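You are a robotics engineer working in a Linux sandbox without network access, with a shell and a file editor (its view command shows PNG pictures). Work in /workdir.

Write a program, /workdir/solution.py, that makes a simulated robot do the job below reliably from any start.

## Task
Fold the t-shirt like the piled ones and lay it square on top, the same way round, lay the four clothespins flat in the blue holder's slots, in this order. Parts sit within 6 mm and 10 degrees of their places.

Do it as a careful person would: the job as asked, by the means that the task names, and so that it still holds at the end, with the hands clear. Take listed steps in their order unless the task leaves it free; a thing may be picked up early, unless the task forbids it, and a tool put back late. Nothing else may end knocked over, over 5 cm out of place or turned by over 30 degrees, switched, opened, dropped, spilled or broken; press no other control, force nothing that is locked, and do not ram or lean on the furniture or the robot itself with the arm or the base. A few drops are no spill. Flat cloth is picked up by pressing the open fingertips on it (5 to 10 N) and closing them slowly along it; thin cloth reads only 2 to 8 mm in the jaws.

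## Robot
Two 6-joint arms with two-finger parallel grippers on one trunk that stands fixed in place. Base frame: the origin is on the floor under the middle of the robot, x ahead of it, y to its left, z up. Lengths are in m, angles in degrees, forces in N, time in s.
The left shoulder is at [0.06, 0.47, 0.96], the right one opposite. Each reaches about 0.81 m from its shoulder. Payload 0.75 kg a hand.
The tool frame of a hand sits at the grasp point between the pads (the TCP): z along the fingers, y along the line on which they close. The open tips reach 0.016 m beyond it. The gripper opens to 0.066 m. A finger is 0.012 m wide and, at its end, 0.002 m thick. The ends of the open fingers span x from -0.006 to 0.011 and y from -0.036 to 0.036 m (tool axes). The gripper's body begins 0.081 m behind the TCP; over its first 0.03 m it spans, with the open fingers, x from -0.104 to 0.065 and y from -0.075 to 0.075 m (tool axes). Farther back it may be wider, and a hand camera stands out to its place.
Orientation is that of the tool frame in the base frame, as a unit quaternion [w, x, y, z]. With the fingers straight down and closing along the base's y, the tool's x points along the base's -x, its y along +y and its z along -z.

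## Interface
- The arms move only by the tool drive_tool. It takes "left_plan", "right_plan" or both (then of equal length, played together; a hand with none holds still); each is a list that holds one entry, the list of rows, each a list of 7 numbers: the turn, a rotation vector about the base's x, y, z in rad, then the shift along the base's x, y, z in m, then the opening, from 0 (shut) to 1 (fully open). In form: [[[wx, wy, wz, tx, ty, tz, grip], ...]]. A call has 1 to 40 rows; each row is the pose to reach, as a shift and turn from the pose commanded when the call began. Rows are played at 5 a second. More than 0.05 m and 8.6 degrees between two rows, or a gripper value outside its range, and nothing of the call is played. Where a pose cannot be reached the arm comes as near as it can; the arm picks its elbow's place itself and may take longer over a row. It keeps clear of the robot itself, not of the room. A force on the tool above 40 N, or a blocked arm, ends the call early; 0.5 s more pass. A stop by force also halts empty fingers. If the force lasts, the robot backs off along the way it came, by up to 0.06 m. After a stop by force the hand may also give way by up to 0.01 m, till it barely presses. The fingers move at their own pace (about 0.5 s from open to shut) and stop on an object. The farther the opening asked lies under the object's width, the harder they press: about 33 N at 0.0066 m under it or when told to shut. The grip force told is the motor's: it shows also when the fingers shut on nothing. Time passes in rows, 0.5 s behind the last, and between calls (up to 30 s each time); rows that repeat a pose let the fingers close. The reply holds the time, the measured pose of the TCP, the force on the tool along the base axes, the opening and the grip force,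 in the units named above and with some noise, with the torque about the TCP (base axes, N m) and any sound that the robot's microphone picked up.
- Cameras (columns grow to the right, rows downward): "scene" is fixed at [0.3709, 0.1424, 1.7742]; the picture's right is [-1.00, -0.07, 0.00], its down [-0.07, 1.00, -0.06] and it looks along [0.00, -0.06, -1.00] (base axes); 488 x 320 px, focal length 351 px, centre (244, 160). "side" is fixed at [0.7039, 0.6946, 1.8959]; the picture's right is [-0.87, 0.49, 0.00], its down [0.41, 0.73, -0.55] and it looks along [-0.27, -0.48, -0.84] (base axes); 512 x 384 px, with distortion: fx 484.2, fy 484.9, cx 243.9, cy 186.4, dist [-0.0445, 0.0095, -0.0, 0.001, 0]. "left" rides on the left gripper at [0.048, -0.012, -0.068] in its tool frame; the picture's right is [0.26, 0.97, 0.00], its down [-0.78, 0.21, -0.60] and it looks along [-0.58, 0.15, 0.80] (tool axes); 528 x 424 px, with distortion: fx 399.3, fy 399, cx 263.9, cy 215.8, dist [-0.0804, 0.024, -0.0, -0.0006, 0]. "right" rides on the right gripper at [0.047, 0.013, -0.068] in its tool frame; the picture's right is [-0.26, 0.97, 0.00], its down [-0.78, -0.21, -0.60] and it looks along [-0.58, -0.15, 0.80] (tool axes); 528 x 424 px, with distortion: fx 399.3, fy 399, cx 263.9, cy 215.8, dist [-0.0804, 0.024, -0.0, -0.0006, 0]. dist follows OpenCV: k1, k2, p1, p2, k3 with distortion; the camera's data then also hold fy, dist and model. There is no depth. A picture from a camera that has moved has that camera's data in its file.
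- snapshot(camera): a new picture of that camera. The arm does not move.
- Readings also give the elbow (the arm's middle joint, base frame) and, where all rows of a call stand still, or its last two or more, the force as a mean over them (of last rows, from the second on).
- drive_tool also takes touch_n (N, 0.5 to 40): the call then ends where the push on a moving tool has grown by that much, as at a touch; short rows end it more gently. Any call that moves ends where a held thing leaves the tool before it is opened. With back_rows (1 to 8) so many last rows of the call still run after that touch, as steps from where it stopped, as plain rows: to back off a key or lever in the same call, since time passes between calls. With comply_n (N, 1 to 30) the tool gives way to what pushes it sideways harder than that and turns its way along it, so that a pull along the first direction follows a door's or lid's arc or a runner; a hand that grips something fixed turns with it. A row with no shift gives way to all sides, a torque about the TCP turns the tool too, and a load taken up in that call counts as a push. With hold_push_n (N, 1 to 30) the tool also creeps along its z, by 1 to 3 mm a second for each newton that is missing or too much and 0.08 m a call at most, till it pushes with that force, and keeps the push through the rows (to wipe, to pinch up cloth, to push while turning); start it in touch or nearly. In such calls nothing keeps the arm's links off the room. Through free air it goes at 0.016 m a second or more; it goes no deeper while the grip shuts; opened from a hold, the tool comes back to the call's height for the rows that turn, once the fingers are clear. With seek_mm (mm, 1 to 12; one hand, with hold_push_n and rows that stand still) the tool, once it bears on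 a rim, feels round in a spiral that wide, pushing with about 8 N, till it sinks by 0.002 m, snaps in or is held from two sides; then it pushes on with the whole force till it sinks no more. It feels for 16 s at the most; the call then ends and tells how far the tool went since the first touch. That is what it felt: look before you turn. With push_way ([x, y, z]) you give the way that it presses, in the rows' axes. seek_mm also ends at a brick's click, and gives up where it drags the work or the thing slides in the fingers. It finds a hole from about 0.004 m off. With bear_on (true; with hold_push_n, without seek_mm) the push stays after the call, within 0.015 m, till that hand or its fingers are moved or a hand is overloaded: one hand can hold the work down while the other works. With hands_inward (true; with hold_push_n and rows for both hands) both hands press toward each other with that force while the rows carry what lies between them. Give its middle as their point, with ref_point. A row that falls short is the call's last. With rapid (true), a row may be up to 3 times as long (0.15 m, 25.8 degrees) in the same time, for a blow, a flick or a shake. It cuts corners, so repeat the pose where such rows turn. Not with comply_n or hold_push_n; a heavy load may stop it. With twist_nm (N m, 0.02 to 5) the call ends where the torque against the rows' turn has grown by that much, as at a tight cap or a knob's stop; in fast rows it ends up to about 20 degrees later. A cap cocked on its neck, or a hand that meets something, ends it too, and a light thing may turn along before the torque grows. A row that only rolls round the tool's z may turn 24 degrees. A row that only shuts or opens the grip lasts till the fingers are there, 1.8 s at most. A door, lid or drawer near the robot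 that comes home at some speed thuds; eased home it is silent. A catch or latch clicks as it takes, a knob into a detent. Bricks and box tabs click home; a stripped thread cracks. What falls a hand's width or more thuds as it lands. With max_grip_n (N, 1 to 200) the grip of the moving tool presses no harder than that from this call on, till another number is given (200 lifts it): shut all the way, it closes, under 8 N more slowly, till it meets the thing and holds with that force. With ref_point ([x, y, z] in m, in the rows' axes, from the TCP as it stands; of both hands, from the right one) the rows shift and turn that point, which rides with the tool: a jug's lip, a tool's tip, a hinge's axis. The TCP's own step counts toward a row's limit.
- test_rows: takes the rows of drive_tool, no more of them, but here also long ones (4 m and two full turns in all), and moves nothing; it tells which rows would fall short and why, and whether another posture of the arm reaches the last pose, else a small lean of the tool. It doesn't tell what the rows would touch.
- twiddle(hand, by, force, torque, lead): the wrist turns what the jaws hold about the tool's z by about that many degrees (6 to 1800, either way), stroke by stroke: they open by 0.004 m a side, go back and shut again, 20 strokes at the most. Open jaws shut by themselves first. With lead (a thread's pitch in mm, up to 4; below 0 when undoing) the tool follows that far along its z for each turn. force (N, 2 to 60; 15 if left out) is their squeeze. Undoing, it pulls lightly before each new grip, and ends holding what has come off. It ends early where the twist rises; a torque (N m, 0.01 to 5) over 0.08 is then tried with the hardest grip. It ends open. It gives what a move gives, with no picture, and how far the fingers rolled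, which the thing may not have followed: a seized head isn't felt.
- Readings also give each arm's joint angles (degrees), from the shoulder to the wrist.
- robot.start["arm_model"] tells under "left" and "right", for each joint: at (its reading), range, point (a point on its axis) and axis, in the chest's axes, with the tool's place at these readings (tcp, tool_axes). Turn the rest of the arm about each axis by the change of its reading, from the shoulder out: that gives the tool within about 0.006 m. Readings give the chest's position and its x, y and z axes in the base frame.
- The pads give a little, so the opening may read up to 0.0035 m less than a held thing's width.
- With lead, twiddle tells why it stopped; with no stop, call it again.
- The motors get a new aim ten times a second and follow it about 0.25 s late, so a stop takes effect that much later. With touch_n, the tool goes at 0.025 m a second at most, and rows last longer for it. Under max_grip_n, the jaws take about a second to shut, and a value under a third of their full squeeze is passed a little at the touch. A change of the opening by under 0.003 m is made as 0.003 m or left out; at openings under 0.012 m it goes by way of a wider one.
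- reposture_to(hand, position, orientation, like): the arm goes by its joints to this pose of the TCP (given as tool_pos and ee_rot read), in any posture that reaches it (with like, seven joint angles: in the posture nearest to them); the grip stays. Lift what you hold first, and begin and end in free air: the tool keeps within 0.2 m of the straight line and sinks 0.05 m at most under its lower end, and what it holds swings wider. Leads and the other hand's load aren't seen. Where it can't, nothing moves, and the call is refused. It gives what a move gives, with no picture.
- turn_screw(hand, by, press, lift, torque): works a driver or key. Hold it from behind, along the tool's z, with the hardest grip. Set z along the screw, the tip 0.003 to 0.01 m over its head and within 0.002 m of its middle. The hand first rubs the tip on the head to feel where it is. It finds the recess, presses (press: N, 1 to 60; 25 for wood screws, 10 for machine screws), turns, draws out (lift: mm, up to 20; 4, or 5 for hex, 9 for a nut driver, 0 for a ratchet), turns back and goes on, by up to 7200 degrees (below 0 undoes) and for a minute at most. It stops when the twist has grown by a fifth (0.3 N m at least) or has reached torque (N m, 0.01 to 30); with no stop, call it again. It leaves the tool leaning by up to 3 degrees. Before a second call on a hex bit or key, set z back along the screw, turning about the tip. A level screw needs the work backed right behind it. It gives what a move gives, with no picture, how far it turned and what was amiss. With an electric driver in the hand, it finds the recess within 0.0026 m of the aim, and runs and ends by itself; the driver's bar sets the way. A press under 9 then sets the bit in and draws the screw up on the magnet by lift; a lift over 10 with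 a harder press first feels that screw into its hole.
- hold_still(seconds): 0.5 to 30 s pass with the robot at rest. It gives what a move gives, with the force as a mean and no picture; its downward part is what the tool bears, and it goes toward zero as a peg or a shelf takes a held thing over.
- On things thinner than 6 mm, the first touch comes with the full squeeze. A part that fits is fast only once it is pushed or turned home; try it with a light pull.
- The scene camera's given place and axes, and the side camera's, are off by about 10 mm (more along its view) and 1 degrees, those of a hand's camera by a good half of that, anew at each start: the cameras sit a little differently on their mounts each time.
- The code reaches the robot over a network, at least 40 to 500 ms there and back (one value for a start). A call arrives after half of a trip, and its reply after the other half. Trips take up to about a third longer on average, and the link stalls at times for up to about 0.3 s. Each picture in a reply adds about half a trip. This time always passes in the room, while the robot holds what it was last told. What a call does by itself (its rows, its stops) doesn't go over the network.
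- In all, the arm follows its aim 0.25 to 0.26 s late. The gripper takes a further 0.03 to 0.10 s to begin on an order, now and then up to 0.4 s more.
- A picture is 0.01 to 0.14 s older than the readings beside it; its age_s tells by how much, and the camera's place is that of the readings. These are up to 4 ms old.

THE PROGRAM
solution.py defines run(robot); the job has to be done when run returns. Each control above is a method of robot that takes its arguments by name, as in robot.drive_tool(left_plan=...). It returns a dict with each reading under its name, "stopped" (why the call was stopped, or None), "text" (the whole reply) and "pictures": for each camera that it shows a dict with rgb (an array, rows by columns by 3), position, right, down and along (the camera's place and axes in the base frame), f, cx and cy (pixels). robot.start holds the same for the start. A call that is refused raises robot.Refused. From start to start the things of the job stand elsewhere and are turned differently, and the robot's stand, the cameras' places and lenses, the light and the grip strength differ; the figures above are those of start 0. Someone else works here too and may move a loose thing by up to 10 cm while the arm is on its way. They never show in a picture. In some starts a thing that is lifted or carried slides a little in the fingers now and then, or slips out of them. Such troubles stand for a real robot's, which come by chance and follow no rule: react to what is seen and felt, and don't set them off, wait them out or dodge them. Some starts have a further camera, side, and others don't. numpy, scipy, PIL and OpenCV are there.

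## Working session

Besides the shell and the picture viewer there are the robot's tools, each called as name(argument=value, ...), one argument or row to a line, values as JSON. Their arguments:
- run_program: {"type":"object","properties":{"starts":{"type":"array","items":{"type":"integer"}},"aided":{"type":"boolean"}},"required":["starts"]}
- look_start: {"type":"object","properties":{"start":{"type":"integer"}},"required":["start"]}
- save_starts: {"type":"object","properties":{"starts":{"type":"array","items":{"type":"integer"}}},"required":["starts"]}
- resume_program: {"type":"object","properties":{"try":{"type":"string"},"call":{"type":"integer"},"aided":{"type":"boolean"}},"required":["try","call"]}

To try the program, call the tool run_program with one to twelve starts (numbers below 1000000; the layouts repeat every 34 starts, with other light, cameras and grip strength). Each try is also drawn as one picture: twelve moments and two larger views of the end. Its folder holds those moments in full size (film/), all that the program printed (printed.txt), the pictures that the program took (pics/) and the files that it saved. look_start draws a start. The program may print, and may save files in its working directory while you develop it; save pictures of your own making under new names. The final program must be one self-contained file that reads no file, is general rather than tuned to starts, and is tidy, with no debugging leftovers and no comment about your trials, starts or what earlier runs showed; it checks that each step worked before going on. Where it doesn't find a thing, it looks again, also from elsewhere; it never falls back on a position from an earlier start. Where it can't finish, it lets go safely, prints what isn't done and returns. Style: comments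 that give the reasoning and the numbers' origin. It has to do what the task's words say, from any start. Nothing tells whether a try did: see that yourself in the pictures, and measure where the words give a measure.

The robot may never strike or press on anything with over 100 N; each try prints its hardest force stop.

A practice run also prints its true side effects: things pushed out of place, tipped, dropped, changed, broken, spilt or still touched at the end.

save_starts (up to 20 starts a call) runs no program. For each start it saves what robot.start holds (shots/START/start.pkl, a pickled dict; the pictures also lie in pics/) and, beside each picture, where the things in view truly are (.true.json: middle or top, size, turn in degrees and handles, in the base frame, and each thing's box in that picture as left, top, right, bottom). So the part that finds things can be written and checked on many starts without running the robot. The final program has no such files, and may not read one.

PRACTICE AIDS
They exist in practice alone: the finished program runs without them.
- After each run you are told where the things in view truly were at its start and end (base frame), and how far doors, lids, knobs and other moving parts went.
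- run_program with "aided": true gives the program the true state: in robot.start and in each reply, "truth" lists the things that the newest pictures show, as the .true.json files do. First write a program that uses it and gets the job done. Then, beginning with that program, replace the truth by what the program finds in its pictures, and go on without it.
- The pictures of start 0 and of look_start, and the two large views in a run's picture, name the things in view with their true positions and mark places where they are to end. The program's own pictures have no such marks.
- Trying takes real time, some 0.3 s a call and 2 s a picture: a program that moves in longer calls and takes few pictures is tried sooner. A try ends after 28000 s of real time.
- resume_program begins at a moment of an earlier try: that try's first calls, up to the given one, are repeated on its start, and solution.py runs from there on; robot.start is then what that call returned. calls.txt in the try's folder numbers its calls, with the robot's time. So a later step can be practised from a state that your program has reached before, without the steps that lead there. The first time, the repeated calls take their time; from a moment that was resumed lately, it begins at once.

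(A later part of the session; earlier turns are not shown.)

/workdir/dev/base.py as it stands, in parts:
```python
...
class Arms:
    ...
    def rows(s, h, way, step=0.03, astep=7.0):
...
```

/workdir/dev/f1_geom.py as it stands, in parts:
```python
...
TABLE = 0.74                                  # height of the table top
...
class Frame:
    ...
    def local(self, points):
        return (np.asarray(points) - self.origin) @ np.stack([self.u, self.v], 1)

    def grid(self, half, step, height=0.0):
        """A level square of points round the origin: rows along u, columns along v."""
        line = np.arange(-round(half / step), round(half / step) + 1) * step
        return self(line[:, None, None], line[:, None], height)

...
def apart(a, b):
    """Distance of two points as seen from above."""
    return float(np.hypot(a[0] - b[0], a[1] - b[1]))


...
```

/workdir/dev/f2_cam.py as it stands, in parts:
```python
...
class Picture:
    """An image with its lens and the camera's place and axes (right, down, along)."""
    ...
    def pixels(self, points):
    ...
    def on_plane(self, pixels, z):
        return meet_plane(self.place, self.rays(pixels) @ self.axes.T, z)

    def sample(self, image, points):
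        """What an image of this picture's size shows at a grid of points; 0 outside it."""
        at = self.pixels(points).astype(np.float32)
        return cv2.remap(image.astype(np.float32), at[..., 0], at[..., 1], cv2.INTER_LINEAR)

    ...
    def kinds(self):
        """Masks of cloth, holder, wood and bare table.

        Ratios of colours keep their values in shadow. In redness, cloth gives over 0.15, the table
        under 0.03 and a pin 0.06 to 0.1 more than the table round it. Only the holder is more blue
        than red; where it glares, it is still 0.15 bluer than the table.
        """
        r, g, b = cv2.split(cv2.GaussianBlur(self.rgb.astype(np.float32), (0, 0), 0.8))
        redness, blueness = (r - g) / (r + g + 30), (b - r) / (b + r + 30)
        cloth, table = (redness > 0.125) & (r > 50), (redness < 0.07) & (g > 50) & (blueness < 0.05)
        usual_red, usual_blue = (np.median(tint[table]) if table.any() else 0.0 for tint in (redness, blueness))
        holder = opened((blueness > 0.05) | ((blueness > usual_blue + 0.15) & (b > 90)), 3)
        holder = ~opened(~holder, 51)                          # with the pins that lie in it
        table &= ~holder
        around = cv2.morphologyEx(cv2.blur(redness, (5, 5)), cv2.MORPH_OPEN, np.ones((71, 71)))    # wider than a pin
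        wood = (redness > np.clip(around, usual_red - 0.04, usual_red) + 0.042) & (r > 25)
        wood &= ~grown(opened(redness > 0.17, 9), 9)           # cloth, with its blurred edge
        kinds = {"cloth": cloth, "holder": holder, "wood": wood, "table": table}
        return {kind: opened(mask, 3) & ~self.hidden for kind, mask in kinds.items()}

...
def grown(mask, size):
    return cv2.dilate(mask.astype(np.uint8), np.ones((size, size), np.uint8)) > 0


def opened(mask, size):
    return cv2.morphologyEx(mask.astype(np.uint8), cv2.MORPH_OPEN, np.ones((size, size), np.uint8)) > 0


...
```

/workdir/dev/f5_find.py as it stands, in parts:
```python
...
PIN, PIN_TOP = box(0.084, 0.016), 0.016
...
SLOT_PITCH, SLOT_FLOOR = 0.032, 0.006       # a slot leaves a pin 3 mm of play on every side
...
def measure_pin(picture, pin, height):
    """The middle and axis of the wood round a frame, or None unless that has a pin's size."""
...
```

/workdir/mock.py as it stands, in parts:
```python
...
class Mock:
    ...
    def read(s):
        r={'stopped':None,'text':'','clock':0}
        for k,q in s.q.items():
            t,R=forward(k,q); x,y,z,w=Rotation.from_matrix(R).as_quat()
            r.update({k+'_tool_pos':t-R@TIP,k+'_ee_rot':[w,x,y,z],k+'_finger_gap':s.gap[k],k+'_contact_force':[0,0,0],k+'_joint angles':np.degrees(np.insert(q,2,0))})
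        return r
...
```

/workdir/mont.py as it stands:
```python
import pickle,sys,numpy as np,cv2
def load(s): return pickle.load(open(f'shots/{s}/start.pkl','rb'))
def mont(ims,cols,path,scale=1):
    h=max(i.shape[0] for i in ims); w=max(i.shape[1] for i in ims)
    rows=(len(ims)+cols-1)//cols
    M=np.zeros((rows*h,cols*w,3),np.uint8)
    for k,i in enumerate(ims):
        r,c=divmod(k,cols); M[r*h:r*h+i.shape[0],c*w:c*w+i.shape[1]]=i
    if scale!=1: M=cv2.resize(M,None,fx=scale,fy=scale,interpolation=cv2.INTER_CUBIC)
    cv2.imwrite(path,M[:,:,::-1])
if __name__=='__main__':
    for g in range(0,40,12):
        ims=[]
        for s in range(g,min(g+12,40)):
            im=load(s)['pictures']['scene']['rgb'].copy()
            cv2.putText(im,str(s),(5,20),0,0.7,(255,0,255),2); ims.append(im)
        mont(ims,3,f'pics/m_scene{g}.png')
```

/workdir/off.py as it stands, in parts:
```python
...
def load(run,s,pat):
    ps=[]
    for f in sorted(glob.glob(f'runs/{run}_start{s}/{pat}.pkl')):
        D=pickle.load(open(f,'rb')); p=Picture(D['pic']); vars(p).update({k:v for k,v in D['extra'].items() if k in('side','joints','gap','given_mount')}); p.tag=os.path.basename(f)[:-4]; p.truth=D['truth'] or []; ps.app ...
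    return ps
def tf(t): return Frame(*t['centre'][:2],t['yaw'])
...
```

View /workdir/pics/a.png

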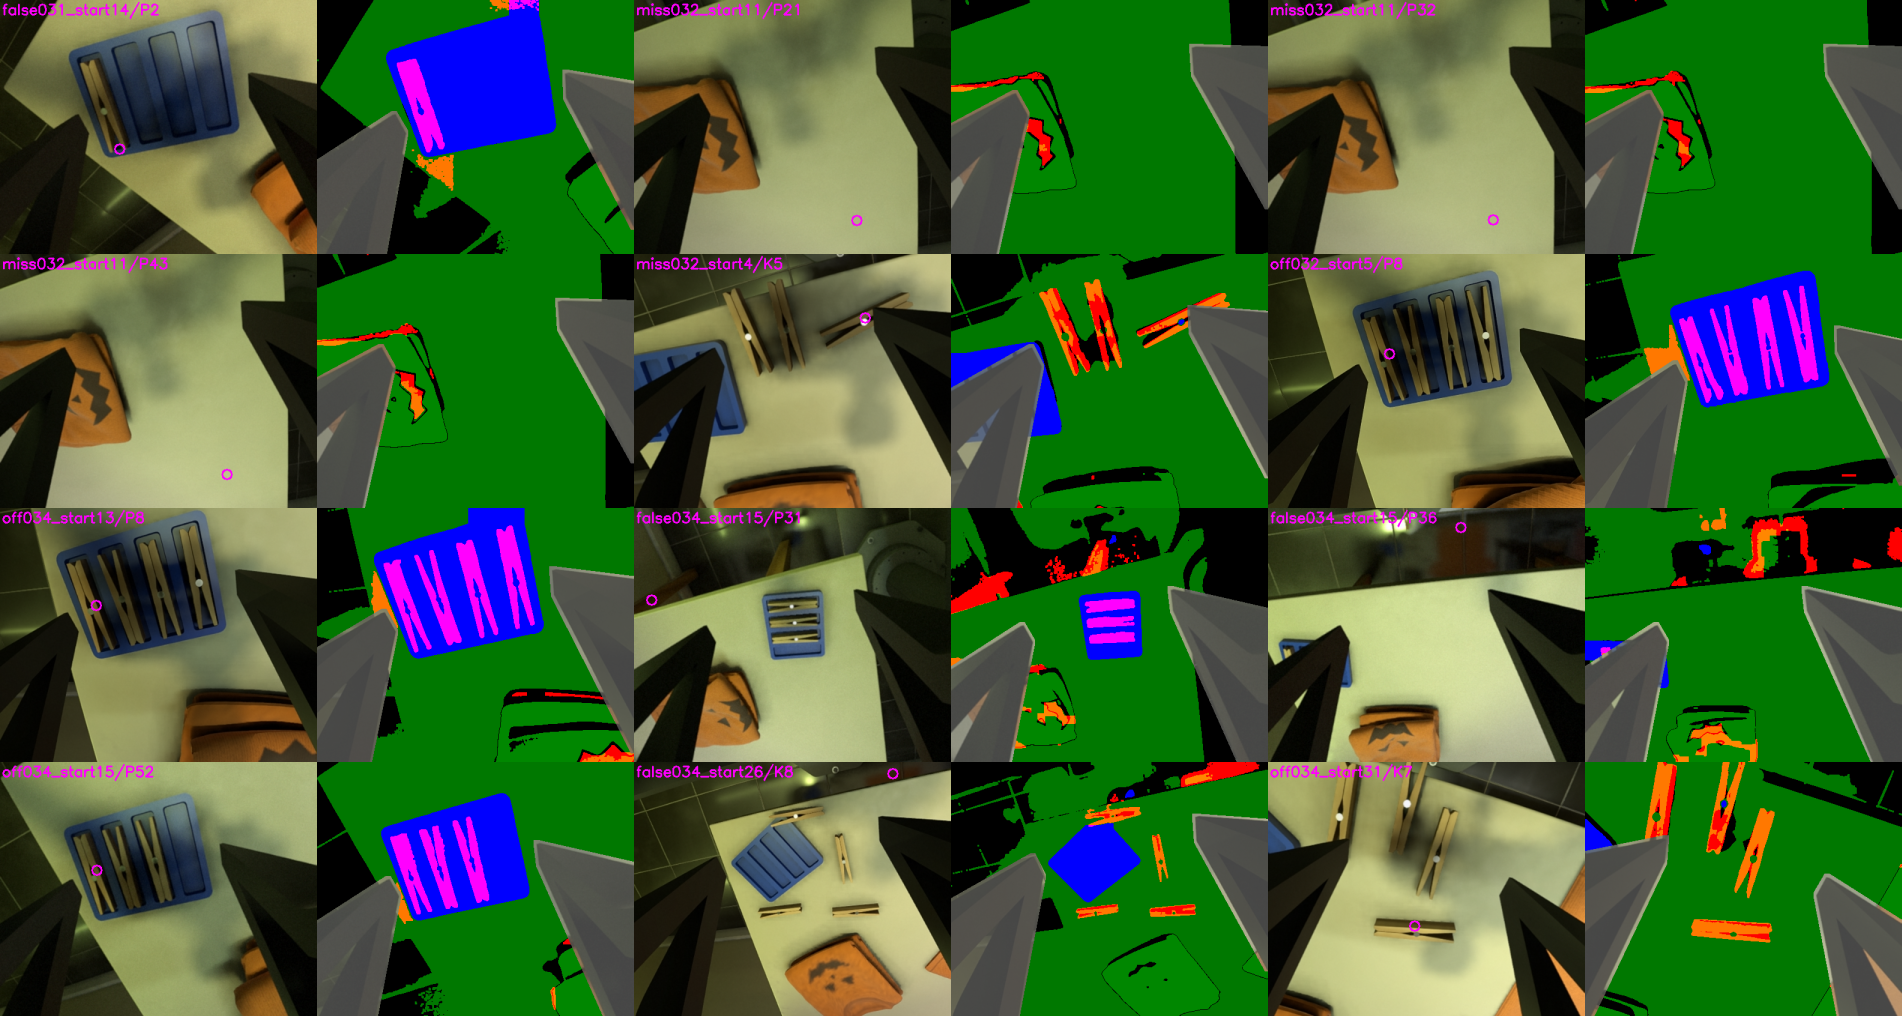

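```bash
cd /workdir; python3 - <<'E'
s=open('dev/f2_cam.py').read()
old=s[s.index("        holder = ~opened(~holder, 51)"):s.index("        wood &= ~grown(")]
new='''        holder = ~opened(~np.pad(holder, 51), 51)[51:-51, 51:-51]      # with the pins that lie in it
        table &= ~holder
        # Shadow takes up to 0.04 off the redness of table and pins alike, and so does the holder's blue light.
        around = cv2.blur(np.where(table, redness, usual_red), (5, 5))
        around = np.where(holder, -1, cv2.morphologyEx(around, cv2.MORPH_OPEN, np.ones((71, 71))))     # wider than a pin
        wood = (redness > np.clip(around, usual_red - 0.04, usual_red) + 0.042) & (r > 25)
'''
open('dev/f2_cam.py','w').write(s.replace(old,new))
E
python3 pinstat.py 'runs/03[1245]*/[KP]*.pkl' 'runs/034*/S[0-3].pkl'; python3 - <<'E'
import pickle
print([(b[0],b[1][5:-4]) for b in pickle.load(open('/workdir/pics/bad.pkl','rb')) if '032_start11' not in b[1]])
E
```

```text
785 hit 1050 miss 17 false 14 off 11
near 505 rms [1.6 1.5 0.5] max [6.1 8.8 2.5]
far 70 rms [1.9 2.4 0.9] max [5.3 6.2 5. ]
slot 475 rms [1.7 2.  0.8] max [4.5 6.9 3.3]
[('miss', '032_start4/K5'), ('off', '032_start5/P10'), ('off', '032_start5/P12'), ('off', '032_start5/P6'), ('off', '032_start5/P8'), ('off', '032_start5/P8'), ('off', '034_start0/K1'), ('miss', '034_start15/P12'), ('false', '034_start15/P20'), ('false', '034_start15/P31'), ('false', '034_start15/P31'), ('false', '034_start15/P36'), ('false', '034_start15/P36'), ('false', '034_start15/P47'), ('false', '034_start15/P50'), ('false', '034_start15/P53'), ('false', '034_start15/P62'), ('false', '034_start15/P65'), ('false', '034_start26/K8'), ('off', '034_start27/K1'), ('off', '034_start27/K1'), ('off', '034_start31/K7'), ('off', '034_start5/P7'), ('off',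 '035_start27/K1'), ('false', '034_start15/S0'), ('false', '034_start15/S0'), ('false', '034_start27/S2')]
```

View /workdir/pics/a.png

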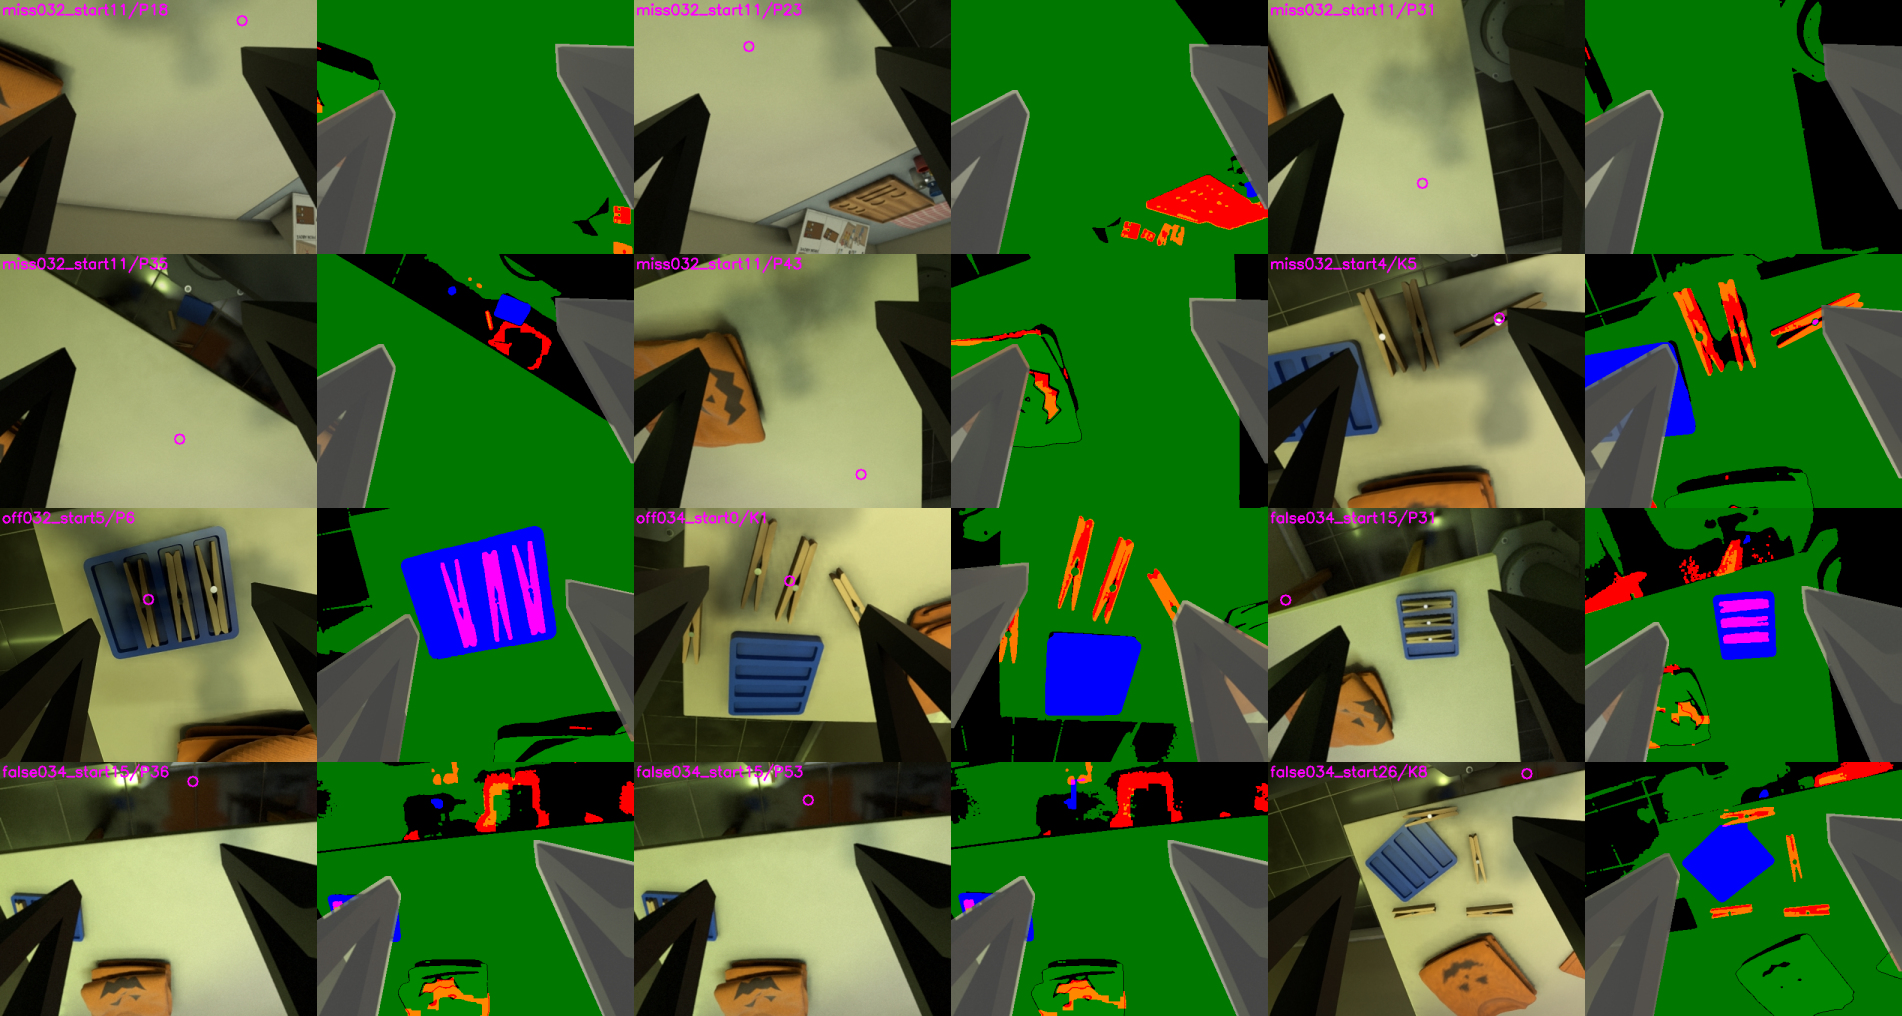

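```bash
cd /workdir; cat > flatstat.py <<'E'
exec(open('off.py').read())
from multiprocessing import Pool
def shape(picture,pin,height):
    step=0.0005
    wood = picture.sample(picture.kinds["wood"], pin.grid(0.05, step, height + PIN_TOP)) > 0.5
    wood=wood[:,100-30:100+31]; rows=wood[wood.any(1)]
    if not len(rows): return 0,0
    width=rows.shape[1]-rows.argmax(1)-rows[:,::-1].argmax(1)
    return (width-rows.sum(1)).sum()*.25, np.median(width)*.5
def one(f):
    cv2.setNumThreads(1)
    D=pickle.load(open(f,'rb')); p=Picture(D['pic']); p.hidden=D['extra']['hidden']; out=[]
    if p.place[2]>TABLE+.28: return out
    c=p.on_plane([[264,150]],TABLE)[0]
    for t in [t for t in D['truth'] or [] if t['name']=='clothespin']:
        F=tf(t); P=F(PIN[:,:1]*1.1,PIN[:,1:]*1.6,.008); P=np.r_[P,(P+np.roll(P,1,0))/2]; px=p.pixels(P).astype(int)
        if (px<3).any() or (px>[524,420]).any() or p.hidden[px[:,1],px[:,0]].any() or apart(F.origin,c)>.06 or t['centre'][2]<.74: continue
        h=SLOT_FLOOR if t['centre'][2]>.751 else 0; g=measure_pin(p,F,h)
        if g: out.append((f,h,t['tilt'],abs(np.degrees(np.arctan2(F.local(p.place)[1],p.place[2]-TABLE))),*shape(p,g,h)))
    return out
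fs=[f for pat in sys.argv[1:] for f in sorted(glob.glob(pat))]
R=[r for o in Pool(2).map(one,fs) for r in o]; A=np.array([r[1:] for r in R])
for h in (0,SLOT_FLOOR):
  for lo,hi in((0,3),(3,6),(6,10),(10,15)):
    m=(A[:,0]==h)&(A[:,1]<6)&(A[:,2]>=lo)&(A[:,2]<hi)
    if m.any(): print(h,lo,hi,m.sum(),'hollow',np.percentile(A[m,3],[0,2,50,100]),'width',np.percentile(A[m,4],[0,50,98,100]))
for r in R:
    if r[2]>6: print(r[0][5:],*np.round(r[2:],1))
E
python3 flatstat.py 'runs/03[1245]*/[KP]*.pkl'
```

```text
0 0 3 34 hollow [214.5 218.8 259.6 303.8] width [14.  14.5 15.2 15.5]
0 3 6 85 hollow [193.2 207.9 247.5 288.2] width [13.  15.  16.  16.5]
0 6 10 178 hollow [172.8 184.9 228.1 348. ] width [14.5 15.5 16.7 17.5]
0 10 15 72 hollow [124.2 167.5 199.1 272.5] width [15.  16.5 17.5 17.5]
0.006 0 3 79 hollow [186.8 196.4 234.5 258.2] width [15.  15.5 16.  16. ]
0.006 3 6 160 hollow [156.5 161.  227.2 262.2] width [15.  15.5 16.5 16.5]
0.006 6 10 67 hollow [138.5 150.1 197.5 265.5] width [14.5 16.  17.  17. ]
0.006 10 15 89 hollow [ 94.8 111.  205.8 274.8] width [15.  16.  17.5 17.5]
032_start26/P8.pkl 28.0 16.8 165.8 18.0
032_start31/K7.pkl 90.0 25.6 6.0 20.0
032_start31/K8.pkl 90.0 27.0 8.2 20.5
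032_start31/K9.pkl 90.0 27.7 3.8 20.5
032_start31/P10.pkl 90.0 29.3 11.8 21.5
032_start31/P12.pkl 90.0 30.4 8.5 21.0
032_start31/P14.pkl 90.0 30.3 9.8 21.5
032_start31/P16.pkl 90.0 29.7 10.2 21.5
032_start31/P18.pkl 90.0 30.2 9.8 21.0
032_start31/P20.pkl 90.0 29.9 10.5 21.0
032_start31/P22.pkl 90.0 29.5 8.5 21.0
032_start31/P24.pkl 90.0 28.6 10.0 21.0
032_start31/P26.pkl 90.0 30.0 10.2 21.5
032_start31/P28.pkl 90.0 29.4 10.2 21.2
032_start31/P30.pkl 90.0 29.6 11.5 21.5
032_start31/P32.pkl 90.0 30.4 12.8 21.5
032_start31/P7.pkl 90.0 18.5 3.0 18.5
032_start31/P8.pkl 90.0 27.6 12.0 21.0
034_start26/P1.pkl 14.0 1.7 187.5 16.5
034_start26/P11.pkl 14.0 1.5 187.0 16.5
034_start26/P13.pkl 13.0 2.4 197.0 16.0
034_start26/P16.pkl 90.0 20.3 3.5 20.0
034_start26/P16.pkl 90.0 10.3 4.5 17.5
034_start26/P17.pkl 90.0 4.3 32.2 17.0
034_start26/P17.pkl 90.0 6.6 4.8 17.0
034_start26/P18.pkl 90.0 17.3 4.2 17.5
034_start26/P18.pkl 90.0 10.5 4.2 17.0
034_start4/P10.pkl 27.0 17.1 11.5 22.0
034_start4/P4.pkl 27.0 18.0 16.2 22.0
034_start4/P6.pkl 27.0 17.3 14.8 22.0
034_start4/P8.pkl 27.0 17.0 14.0 21.5
034_start5/P10.pkl 26.0 2.6 91.2 18.5
034_start5/P4.pkl 26.0 3.3 109.0 19.5
034_start5/P6.pkl 26.0 3.1 87.0 18.5
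034_start5/P8.pkl 26.0 3.0 72.8 18.5
```

```bash
cd /workdir; ls; wc -l dev/*.py; cat build.py
```

```text
build.py
chain.py
crop.py
dev
ev.py
falsepins.py
flatstat.py
hung.py
ids.json
laid.py
lay.py
layouts.txt
log.txt
m.py
m1.txt
m2.txt
mock.py
mockall.sh
mont.py
moves.py
off.py
old
pics
pinstat.py
prepick.py
putstat.py
rect.py
runs
shift.py
shots
show.py
showfalse.py
solution.py
start0
sum.sh
t.py
t2.py
t3.py
tilts.py
   114 dev/base.py
    90 dev/cam.py
    53 dev/dbg.py
    22 dev/e1.py
    53 dev/e2.py
    45 dev/e3.py
    16 dev/e4.py
    26 dev/e5.py
   146 dev/f1_geom.py
   162 dev/f2_cam.py
   246 dev/f3_arm.py
    43 dev/f4_calib.py
   144 dev/f5_find.py
    81 dev/f6_survey.py
   452 dev/f7_cloth.py
   191 dev/f8_pins.py
    32 dev/f9_run.py
    64 dev/hooks.py
    17 dev/kin.py
     4 dev/vars.py
    44 dev/x1.py
    15 dev/x2.py
    81 dev/x3.py
    31 dev/x4.py
   120 dev/x5.py
   143 dev/x6.py
    39 dev/x7.py
    72 dev/x8.py
    92 dev/xc.py
    49 dev/xd.py
    70 dev/xe.py
    27 dev/y1.py
    27 dev/y2.py
    50 dev/y3.py
    48 dev/y4.py
    21 dev/y5.py
     2 dev/y6.py
    32 dev/y7.py
    25 dev/z1.py
    18 dev/z2.py
    13 dev/z3.py
  3020 total
"""build.py part... : joins dev parts into solution.py ('f' = all final parts); start_id maps saved starts"""
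import sys,glob,pickle,os,json
ids=json.load(open('ids.json'))
for f in glob.glob('shots/*/start.pkl'):
    s=int(f.split('/')[1])
    if s not in ids.values():
        ids['%.4f_%.4f_%.4f'%tuple(pickle.load(open(f,'rb'))['pictures']['scene']['position'])]=s
json.dump(ids,open('ids.json','w'))
files=[]
for p in sys.argv[1:]: files+=sorted(glob.glob('dev/f[0-9]*.py')) if p=='f' else sorted(glob.glob(f'dev/f[{p[1:]}]_*.py')) if p[0]=='f' else [f'dev/{p}.py']
src=''.join(open(f).read().rstrip('\n')+'\n\n\n' for f in files).rstrip('\n')+'\n'
if 'hooks' not in sys.argv and 'keepmarks' not in sys.argv: src=''.join(l for l in src.splitlines(True) if not l.lstrip().startswith('mark(self'))
if 'start_id(' in src:
    src+=f"\nIDS={ids}\ndef start_id(robot):\n    return IDS.get('%.4f_%.4f_%.4f'%tuple(robot.start['pictures']['scene']['position']),-1)\n"
compile(src,'solution.py','exec')
open('solution.py','w').write(src)
```

```bash
cd /workdir; cat dev/f1_geom.py dev/f2_cam.py
```

```text
from collections import namedtuple
from functools import cached_property

import cv2
import numpy as np
from scipy.optimize import least_squares
from scipy.spatial.transform import Rotation

# ---------------------------------------------------------------- geometry
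# Metres throughout. Headings and leans are in degrees, joint angles in radians.

TABLE = 0.74                                  # height of the table top
UP = np.array([0.0, 0.0, 1.0])
DOWN = np.diag([-1.0, 1.0, -1.0])             # tool axes, fingers down and closing along y
TIP = np.array([0.003, 0.0, 0.016])           # middle of the fingers' ends, tool frame
FULL_GAP = 0.066


class Unfinished(Exception):
    """A step that could not be done."""


def unit(heading):
    """Level unit vector with this heading."""
    return np.array([np.cos(np.radians(heading)), np.sin(np.radians(heading)), 0.0])


def heading_of(v):
    return float(np.degrees(np.arctan2(v[1], v[0])))


def wrap(angle, period=360.0):
    return (angle + period / 2) % period - period / 2


def turn(rotvec):
    return Rotation.from_rotvec(rotvec).as_matrix()


def rotvec(R):
    return Rotation.from_matrix(R).as_rotvec()


def about_y(a):
    return np.array([[np.cos(a), 0, np.sin(a)], [0, 1, 0], [-np.sin(a), 0, np.cos(a)]])


def about_z(a):
    return np.array([[np.cos(a), -np.sin(a), 0], [np.sin(a), np.cos(a), 0], [0, 0, 1]])


def tipped(lean, toward):
    """The turn that swings downward fingers by `lean` toward a heading."""
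    return turn(unit(toward - 90) * np.radians(lean))


def tool_axes(yaw, lean=0.0, toward=None):
    """Fingers down, the camera facing `yaw`, the jaws closing across it; then leaned."""
    return tipped(lean, yaw if toward is None else toward) @ about_z(np.radians(yaw)) @ DOWN


def blend(R0, R1, share):
    return turn(rotvec(R1 @ R0.T) * share) @ R0


class Frame:
    """A place on the table: u runs along its heading, v to the left of that."""

    def __init__(self, x, y, yaw):
        self.origin, self.yaw = np.array([x, y, TABLE]), yaw
        self.u, self.v = unit(yaw), unit(yaw + 90)

    def __call__(self, u, v, height=0.0):
        return self.origin + u * self.u + v * self.v + height * UP

    def local(self, points):
        return (np.asarray(points) - self.origin) @ np.stack([self.u, self.v], 1)

    def grid(self, half, step, height=0.0):
        """A level square of points round the origin: rows along u, columns along v."""
        line = np.arange(-round(half / step), round(half / step) + 1) * step
        return self(line[:, None, None], line[:, None], height)

    def shifted(self, u, v, yaw=0.0):
        return frame_at(self(u, v), self.yaw + yaw)


def frame_at(point, yaw):
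    return Frame(point[0], point[1], yaw)


def between(a, b, share):
    return frame_at(a.origin + (b.origin - a.origin) * share, a.yaw + wrap(b.yaw - a.yaw) * share)


def apart(a, b):
    """Distance of two points as seen from above."""
    return float(np.hypot(a[0] - b[0], a[1] - b[1]))


def nearest(frames, point, within):
    frame = min(frames, key=lambda frame: apart(frame.origin, point), default=None)
    return frame if frame and apart(frame.origin, point) < within else None


def signed_distance(points, polygon):
    """Distance of 2-D points from an anticlockwise polygon, negative inside."""
    side = np.roll(polygon, -1, 0) - polygon
    to = points[:, None] - polygon
    off = to - np.clip((to * side).sum(-1) / (side * side).sum(-1), 0, 1)[..., None] * side
    size = np.linalg.norm(off, axis=-1)
    each, k = np.arange(len(points)), size.argmin(1)
    return size[each, k] * np.sign(side[k, 1] * off[each, k, 0] - side[k, 0] * off[each, k, 1])


def box(length, width):
    """An anticlockwise rectangle about the origin."""
    return np.array([[1, -1], [1, 1], [-1, 1], [-1, -1]]) * [length / 2, width / 2]


def hull(points):
    """The anticlockwise convex polygon round points, as seen from above."""
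    return cv2.convexHull(np.array(points, np.float32)[:, :2].copy())[:, 0].astype(float)


def footprint(*things):
    """The convex polygon round some things, each a frame and an outline in it."""
    return hull([frame(u, v) for frame, polygon in things for u, v in polygon])


def mirrored(half):
    """An anticlockwise polygon from its left half, given from back to front."""
    return np.array([(u, -v) for u, v in half] + [(u, v) for u, v in half[::-1] if v])


def robust_fit(misses, doubt, scales):
    """Least squares whose misses count less beyond each scale in turn; `doubt` holds the unknowns near 0."""
    x, doubt = np.zeros(len(doubt)), np.asarray(doubt)
    for scale in scales:
        for _ in range(4):
            miss = misses(x)
            slope = np.stack([misses(x + step) - miss for step in np.eye(len(x)) * 1e-5], 1) / 1e-5
            weight = 1 / (1 + (miss / scale) ** 2) / scale ** 2
            x = x - np.linalg.solve(slope.T @ (slope * weight[:, None]) + np.diag(doubt ** -2.0),
                                    slope.T @ (weight * miss) + x / doubt ** 2)
    return x
# ---------------------------------------------------------------- pictures

class Picture:
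    """An image with its lens and the camera's place and axes (right, down, along)."""

    def __init__(self, data):
        self.rgb = data["rgb"]
        self.K = np.array([[data["f"], 0, data["cx"]], [0, data.get("fy", data["f"]), data["cy"]], [0, 0, 1]])
        self.dist = np.array(data.get("dist", np.zeros(5)), float)
        self.place = np.array(data["position"], float)
        self.axes = Rotation.from_matrix(np.stack([data["right"], data["down"], data["along"]], 1)).as_matrix()
        self.hidden = np.zeros(self.rgb.shape[:2], bool)       # what the fingers cover

    def rays(self, pixels):
        """Rays through pixels, in the camera's own axes."""
        if not len(pixels):
            return np.zeros((0, 3))
        flat = cv2.undistortPoints(np.asarray(pixels, float).reshape(-1, 1, 2), self.K, self.dist).reshape(-1, 2)
        return np.c_[flat, np.ones(len(flat))]

    def pixels(self, points):
        seen = (np.asarray(points) - self.place) @ self.axes
        depth = np.maximum(seen[..., 2], 1e-3)
        x, y = seen[..., 0] / depth, seen[..., 1] / depth
        k1, k2, p1, p2, k3 = self.dist
        r2 = np.minimum(x * x + y * y, 1.5)            # the polynomial folds back far outside the frame
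        gain = 1 + k1 * r2 + k2 * r2 ** 2 + k3 * r2 ** 3
        x, y = (x * gain + 2 * p1 * x * y + p2 * (r2 + 2 * x * x),
                y * gain + 2 * p2 * x * y + p1 * (r2 + 2 * y * y))
        return np.clip(np.stack([x, y], -1) * self.K.diagonal()[:2] + self.K[:2, 2], -1e4, 1e4)

    def on_plane(self, pixels, z):
        return meet_plane(self.place, self.rays(pixels) @ self.axes.T, z)

    def sample(self, image, points):
        """What an image of this picture's size shows at a grid of points; 0 outside it."""
        at = self.pixels(points).astype(np.float32)
        return cv2.remap(image.astype(np.float32), at[..., 0], at[..., 1], cv2.INTER_LINEAR)

    def without(self, frame, polygon, height):
        """This picture, with an upright prism in it counted as hidden."""
        corners = self.pixels(np.array([frame(u, v, h) for u, v in polygon for h in (0, height)]))
        mask = cv2.fillConvexPoly(np.zeros(self.hidden.shape, np.uint8), cv2.convexHull(corners.astype(np.int32)), 1)
        self.hidden = self.hidden | grown(mask, 9)
        return self

    @cached_property
    def kinds(self):
        """Masks of cloth, holder, wood and bare table.

        Ratios of colours keep their values in shadow. In redness, cloth gives over 0.15, the table
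        under 0.03 and a pin 0.06 to 0.1 more than the table round it. Only the holder is more blue
        than red; where it glares, it is still 0.15 bluer than the table.
        """
        r, g, b = cv2.split(cv2.GaussianBlur(self.rgb.astype(np.float32), (0, 0), 0.8))
        redness, blueness = (r - g) / (r + g + 30), (b - r) / (b + r + 30)
        cloth, table = (redness > 0.125) & (r > 50), (redness < 0.07) & (g > 50) & (blueness < 0.05)
        usual_red, usual_blue = (np.median(tint[table]) if table.any() else 0.0 for tint in (redness, blueness))
        holder = opened((blueness > 0.05) | ((blueness > usual_blue + 0.15) & (b > 90)), 3)
        holder = ~opened(~np.pad(holder, 51), 51)[51:-51, 51:-51]      # with the pins that lie in it
        table &= ~holder
        # Shadow takes up to 0.04 off the redness of table and pins alike, and so does the holder's blue light.
        around = cv2.blur(np.where(table, redness, usual_red), (5, 5))
        around = np.where(holder, -1, cv2.morphologyEx(around, cv2.MORPH_OPEN, np.ones((71, 71))))     # wider than a pin
        wood = (redness > np.clip(around, usual_red - 0.04, usual_red) + 0.042) & (r > 25)
        wood &= ~grown(opened(redness > 0.17, 9), 9)           # cloth, with its blurred edge
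        kinds = {"cloth": cloth, "holder": holder, "wood": wood, "table": table}
        return {kind: opened(mask, 3) & ~self.hidden for kind, mask in kinds.items()}

    def rim(self, kind):
        """Pixels along the line where a kind of thing meets bare table."""
        by_table = grown(self.kinds["table"], 7)
        by_table[:2], by_table[-2:], by_table[:, :2], by_table[:, -2:] = 0, 0, 0, 0
        found = [np.zeros((0, 2))]
        for contour in contours(self.kinds[kind], 150):
            along = np.roll(contour, -3, 0) - np.roll(contour, 3, 0)
            along = along / np.maximum(np.linalg.norm(along, axis=1), 1e-6)[:, None]
            # A contour runs through a thing's last pixels, about half a pixel inside its edge.
            edge = contour + 0.4 * np.c_[-along[:, 1], along[:, 0]]
            found.append(edge[by_table[contour[:, 1], contour[:, 0]]])
        return np.concatenate(found)

    def cloth_edge(self, near, inward, height):
        """The point on a line through `near` where bare table gives way to cloth, or None if that does not show."""
        line, u = frame_at(near, inward), np.arange(-0.035, 0.035, 0.0005)
        points = line(u[:, None, None], np.linspace(-0.006, 0.006, 7)[:, None], height)
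        cloth, table = (self.sample(self.kinds[kind], points).mean(1) > 0.5 for kind in ("cloth", "table"))
        first = cloth.argmax()
        if cloth[first] and table[max(first - 24, 0):first].any():     # up to 12 mm of deep shadow may lie between
            return line(u[first], 0)


def meet_plane(place, rays, z):
    return place + rays * ((z - place[2]) / np.minimum(rays[:, 2], -1e-3))[:, None]


def grown(mask, size):
    return cv2.dilate(mask.astype(np.uint8), np.ones((size, size), np.uint8)) > 0


def opened(mask, size):
    return cv2.morphologyEx(mask.astype(np.uint8), cv2.MORPH_OPEN, np.ones((size, size), np.uint8)) > 0


def contours(mask, least_area):
    found = cv2.findContours(mask.astype(np.uint8), cv2.RETR_EXTERNAL, cv2.CHAIN_APPROX_NONE)[0]
    return [contour[:, 0] for contour in found if cv2.contourArea(contour) > least_area]


def thinned(points, most):
    return points[np.linspace(0, len(points) - 1, min(most, len(points))).astype(int)]


# The last 30 mm of a finger as the hand camera sees it (tool frame, y counted from the pad).
FINGER = np.array([[0.0134, 0.0144, -0.014], [0.008, -0.0002, 0.016],
                   [-0.0021, -0.0003, 0.016], [-0.0125, 0.0023, -0.014]])


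def finger_mask(picture, mount, gap):
    """The pixels that the fingers cover: their edges run on straight to the picture's border."""
    mask = np.zeros(picture.rgb.shape[:2], np.uint8)
    for side in (-1, 1):
        seen = ((FINGER + [0, gap / 2, 0]) * [1, side, 1] - mount[0]) @ mount[1]
        corners = picture.pixels(picture.place + seen @ picture.axes.T)
        corners[[0, 3]] += 12 * (corners[[0, 3]] - corners[[1, 2]])
        cv2.fillPoly(mask, [corners.astype(np.int32)], 1)
    return grown(mask, 9)


def fit_mount(picture, place, axes, gap):
    """The hand camera's true place and axes in the tool frame, from the dark fingers' outline.

    Also gives how many outline pixels lie within 1.5 px of the fitted fingers.
    """
    value = cv2.GaussianBlur(picture.rgb.max(2).astype(np.float32), (0, 0), 0.8)
    high, low = cv2.dilate(value, np.ones((9, 9))), cv2.erode(value, np.ones((9, 9)))
    dark = (value < 75) | ((high - low > 70) & (value < (high + low) / 2) & (low < 60))
    rim = np.concatenate(contours(opened(dark, 3), 3000) + [np.zeros((0, 2), int)])
    rim = rim[(high[rim[:, 1], rim[:, 0]] > 110) & (rim.min(1) > 3) & (rim[:, 0] < value.shape[1] - 4)]
    if len(rim) < 100:
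        return place, axes, 0
    seen, focal = picture.rays(rim)[:, :2], picture.K[0, 0]

    def view(x, points):
        p = (points - place - x[:3]) @ turn(x[3:]) @ axes
        return p[:, :2] / p[:, 2:]

    def misses(x, seen):
        both = np.array([signed_distance(seen, view(x, (FINGER + [0, gap / 2, 0]) * [1, s, 1])[::-s])
                         for s in (-1, 1)])
        return both[abs(both).argmin(0), np.arange(len(seen))] * focal

    x = np.zeros(6)
    for gate, scale in ((60, 10), (25, 5), (10, 2), (4, 1)):
        tips = view(x, np.array([[0, -gap / 2, TIP[2]], [0, gap / 2, TIP[2]]]))
        near = np.linalg.norm(seen[:, None] - tips, axis=-1).min(1) * focal < 85
        used = seen[near & (abs(misses(x, seen)) < gate)]
        # Two fingertips fix the camera's place far better than its turn, which is held back.
        x = least_squares(lambda x: np.r_[misses(x, used), x[:3] / 0.005, x[3:] / 0.003], x,
                          loss="soft_l1", f_scale=scale, x_scale=0.005).x
    return place + x[:3], turn(x[3:]) @ axes, int((abs(misses(x, used)) < 1.5).sum())
```

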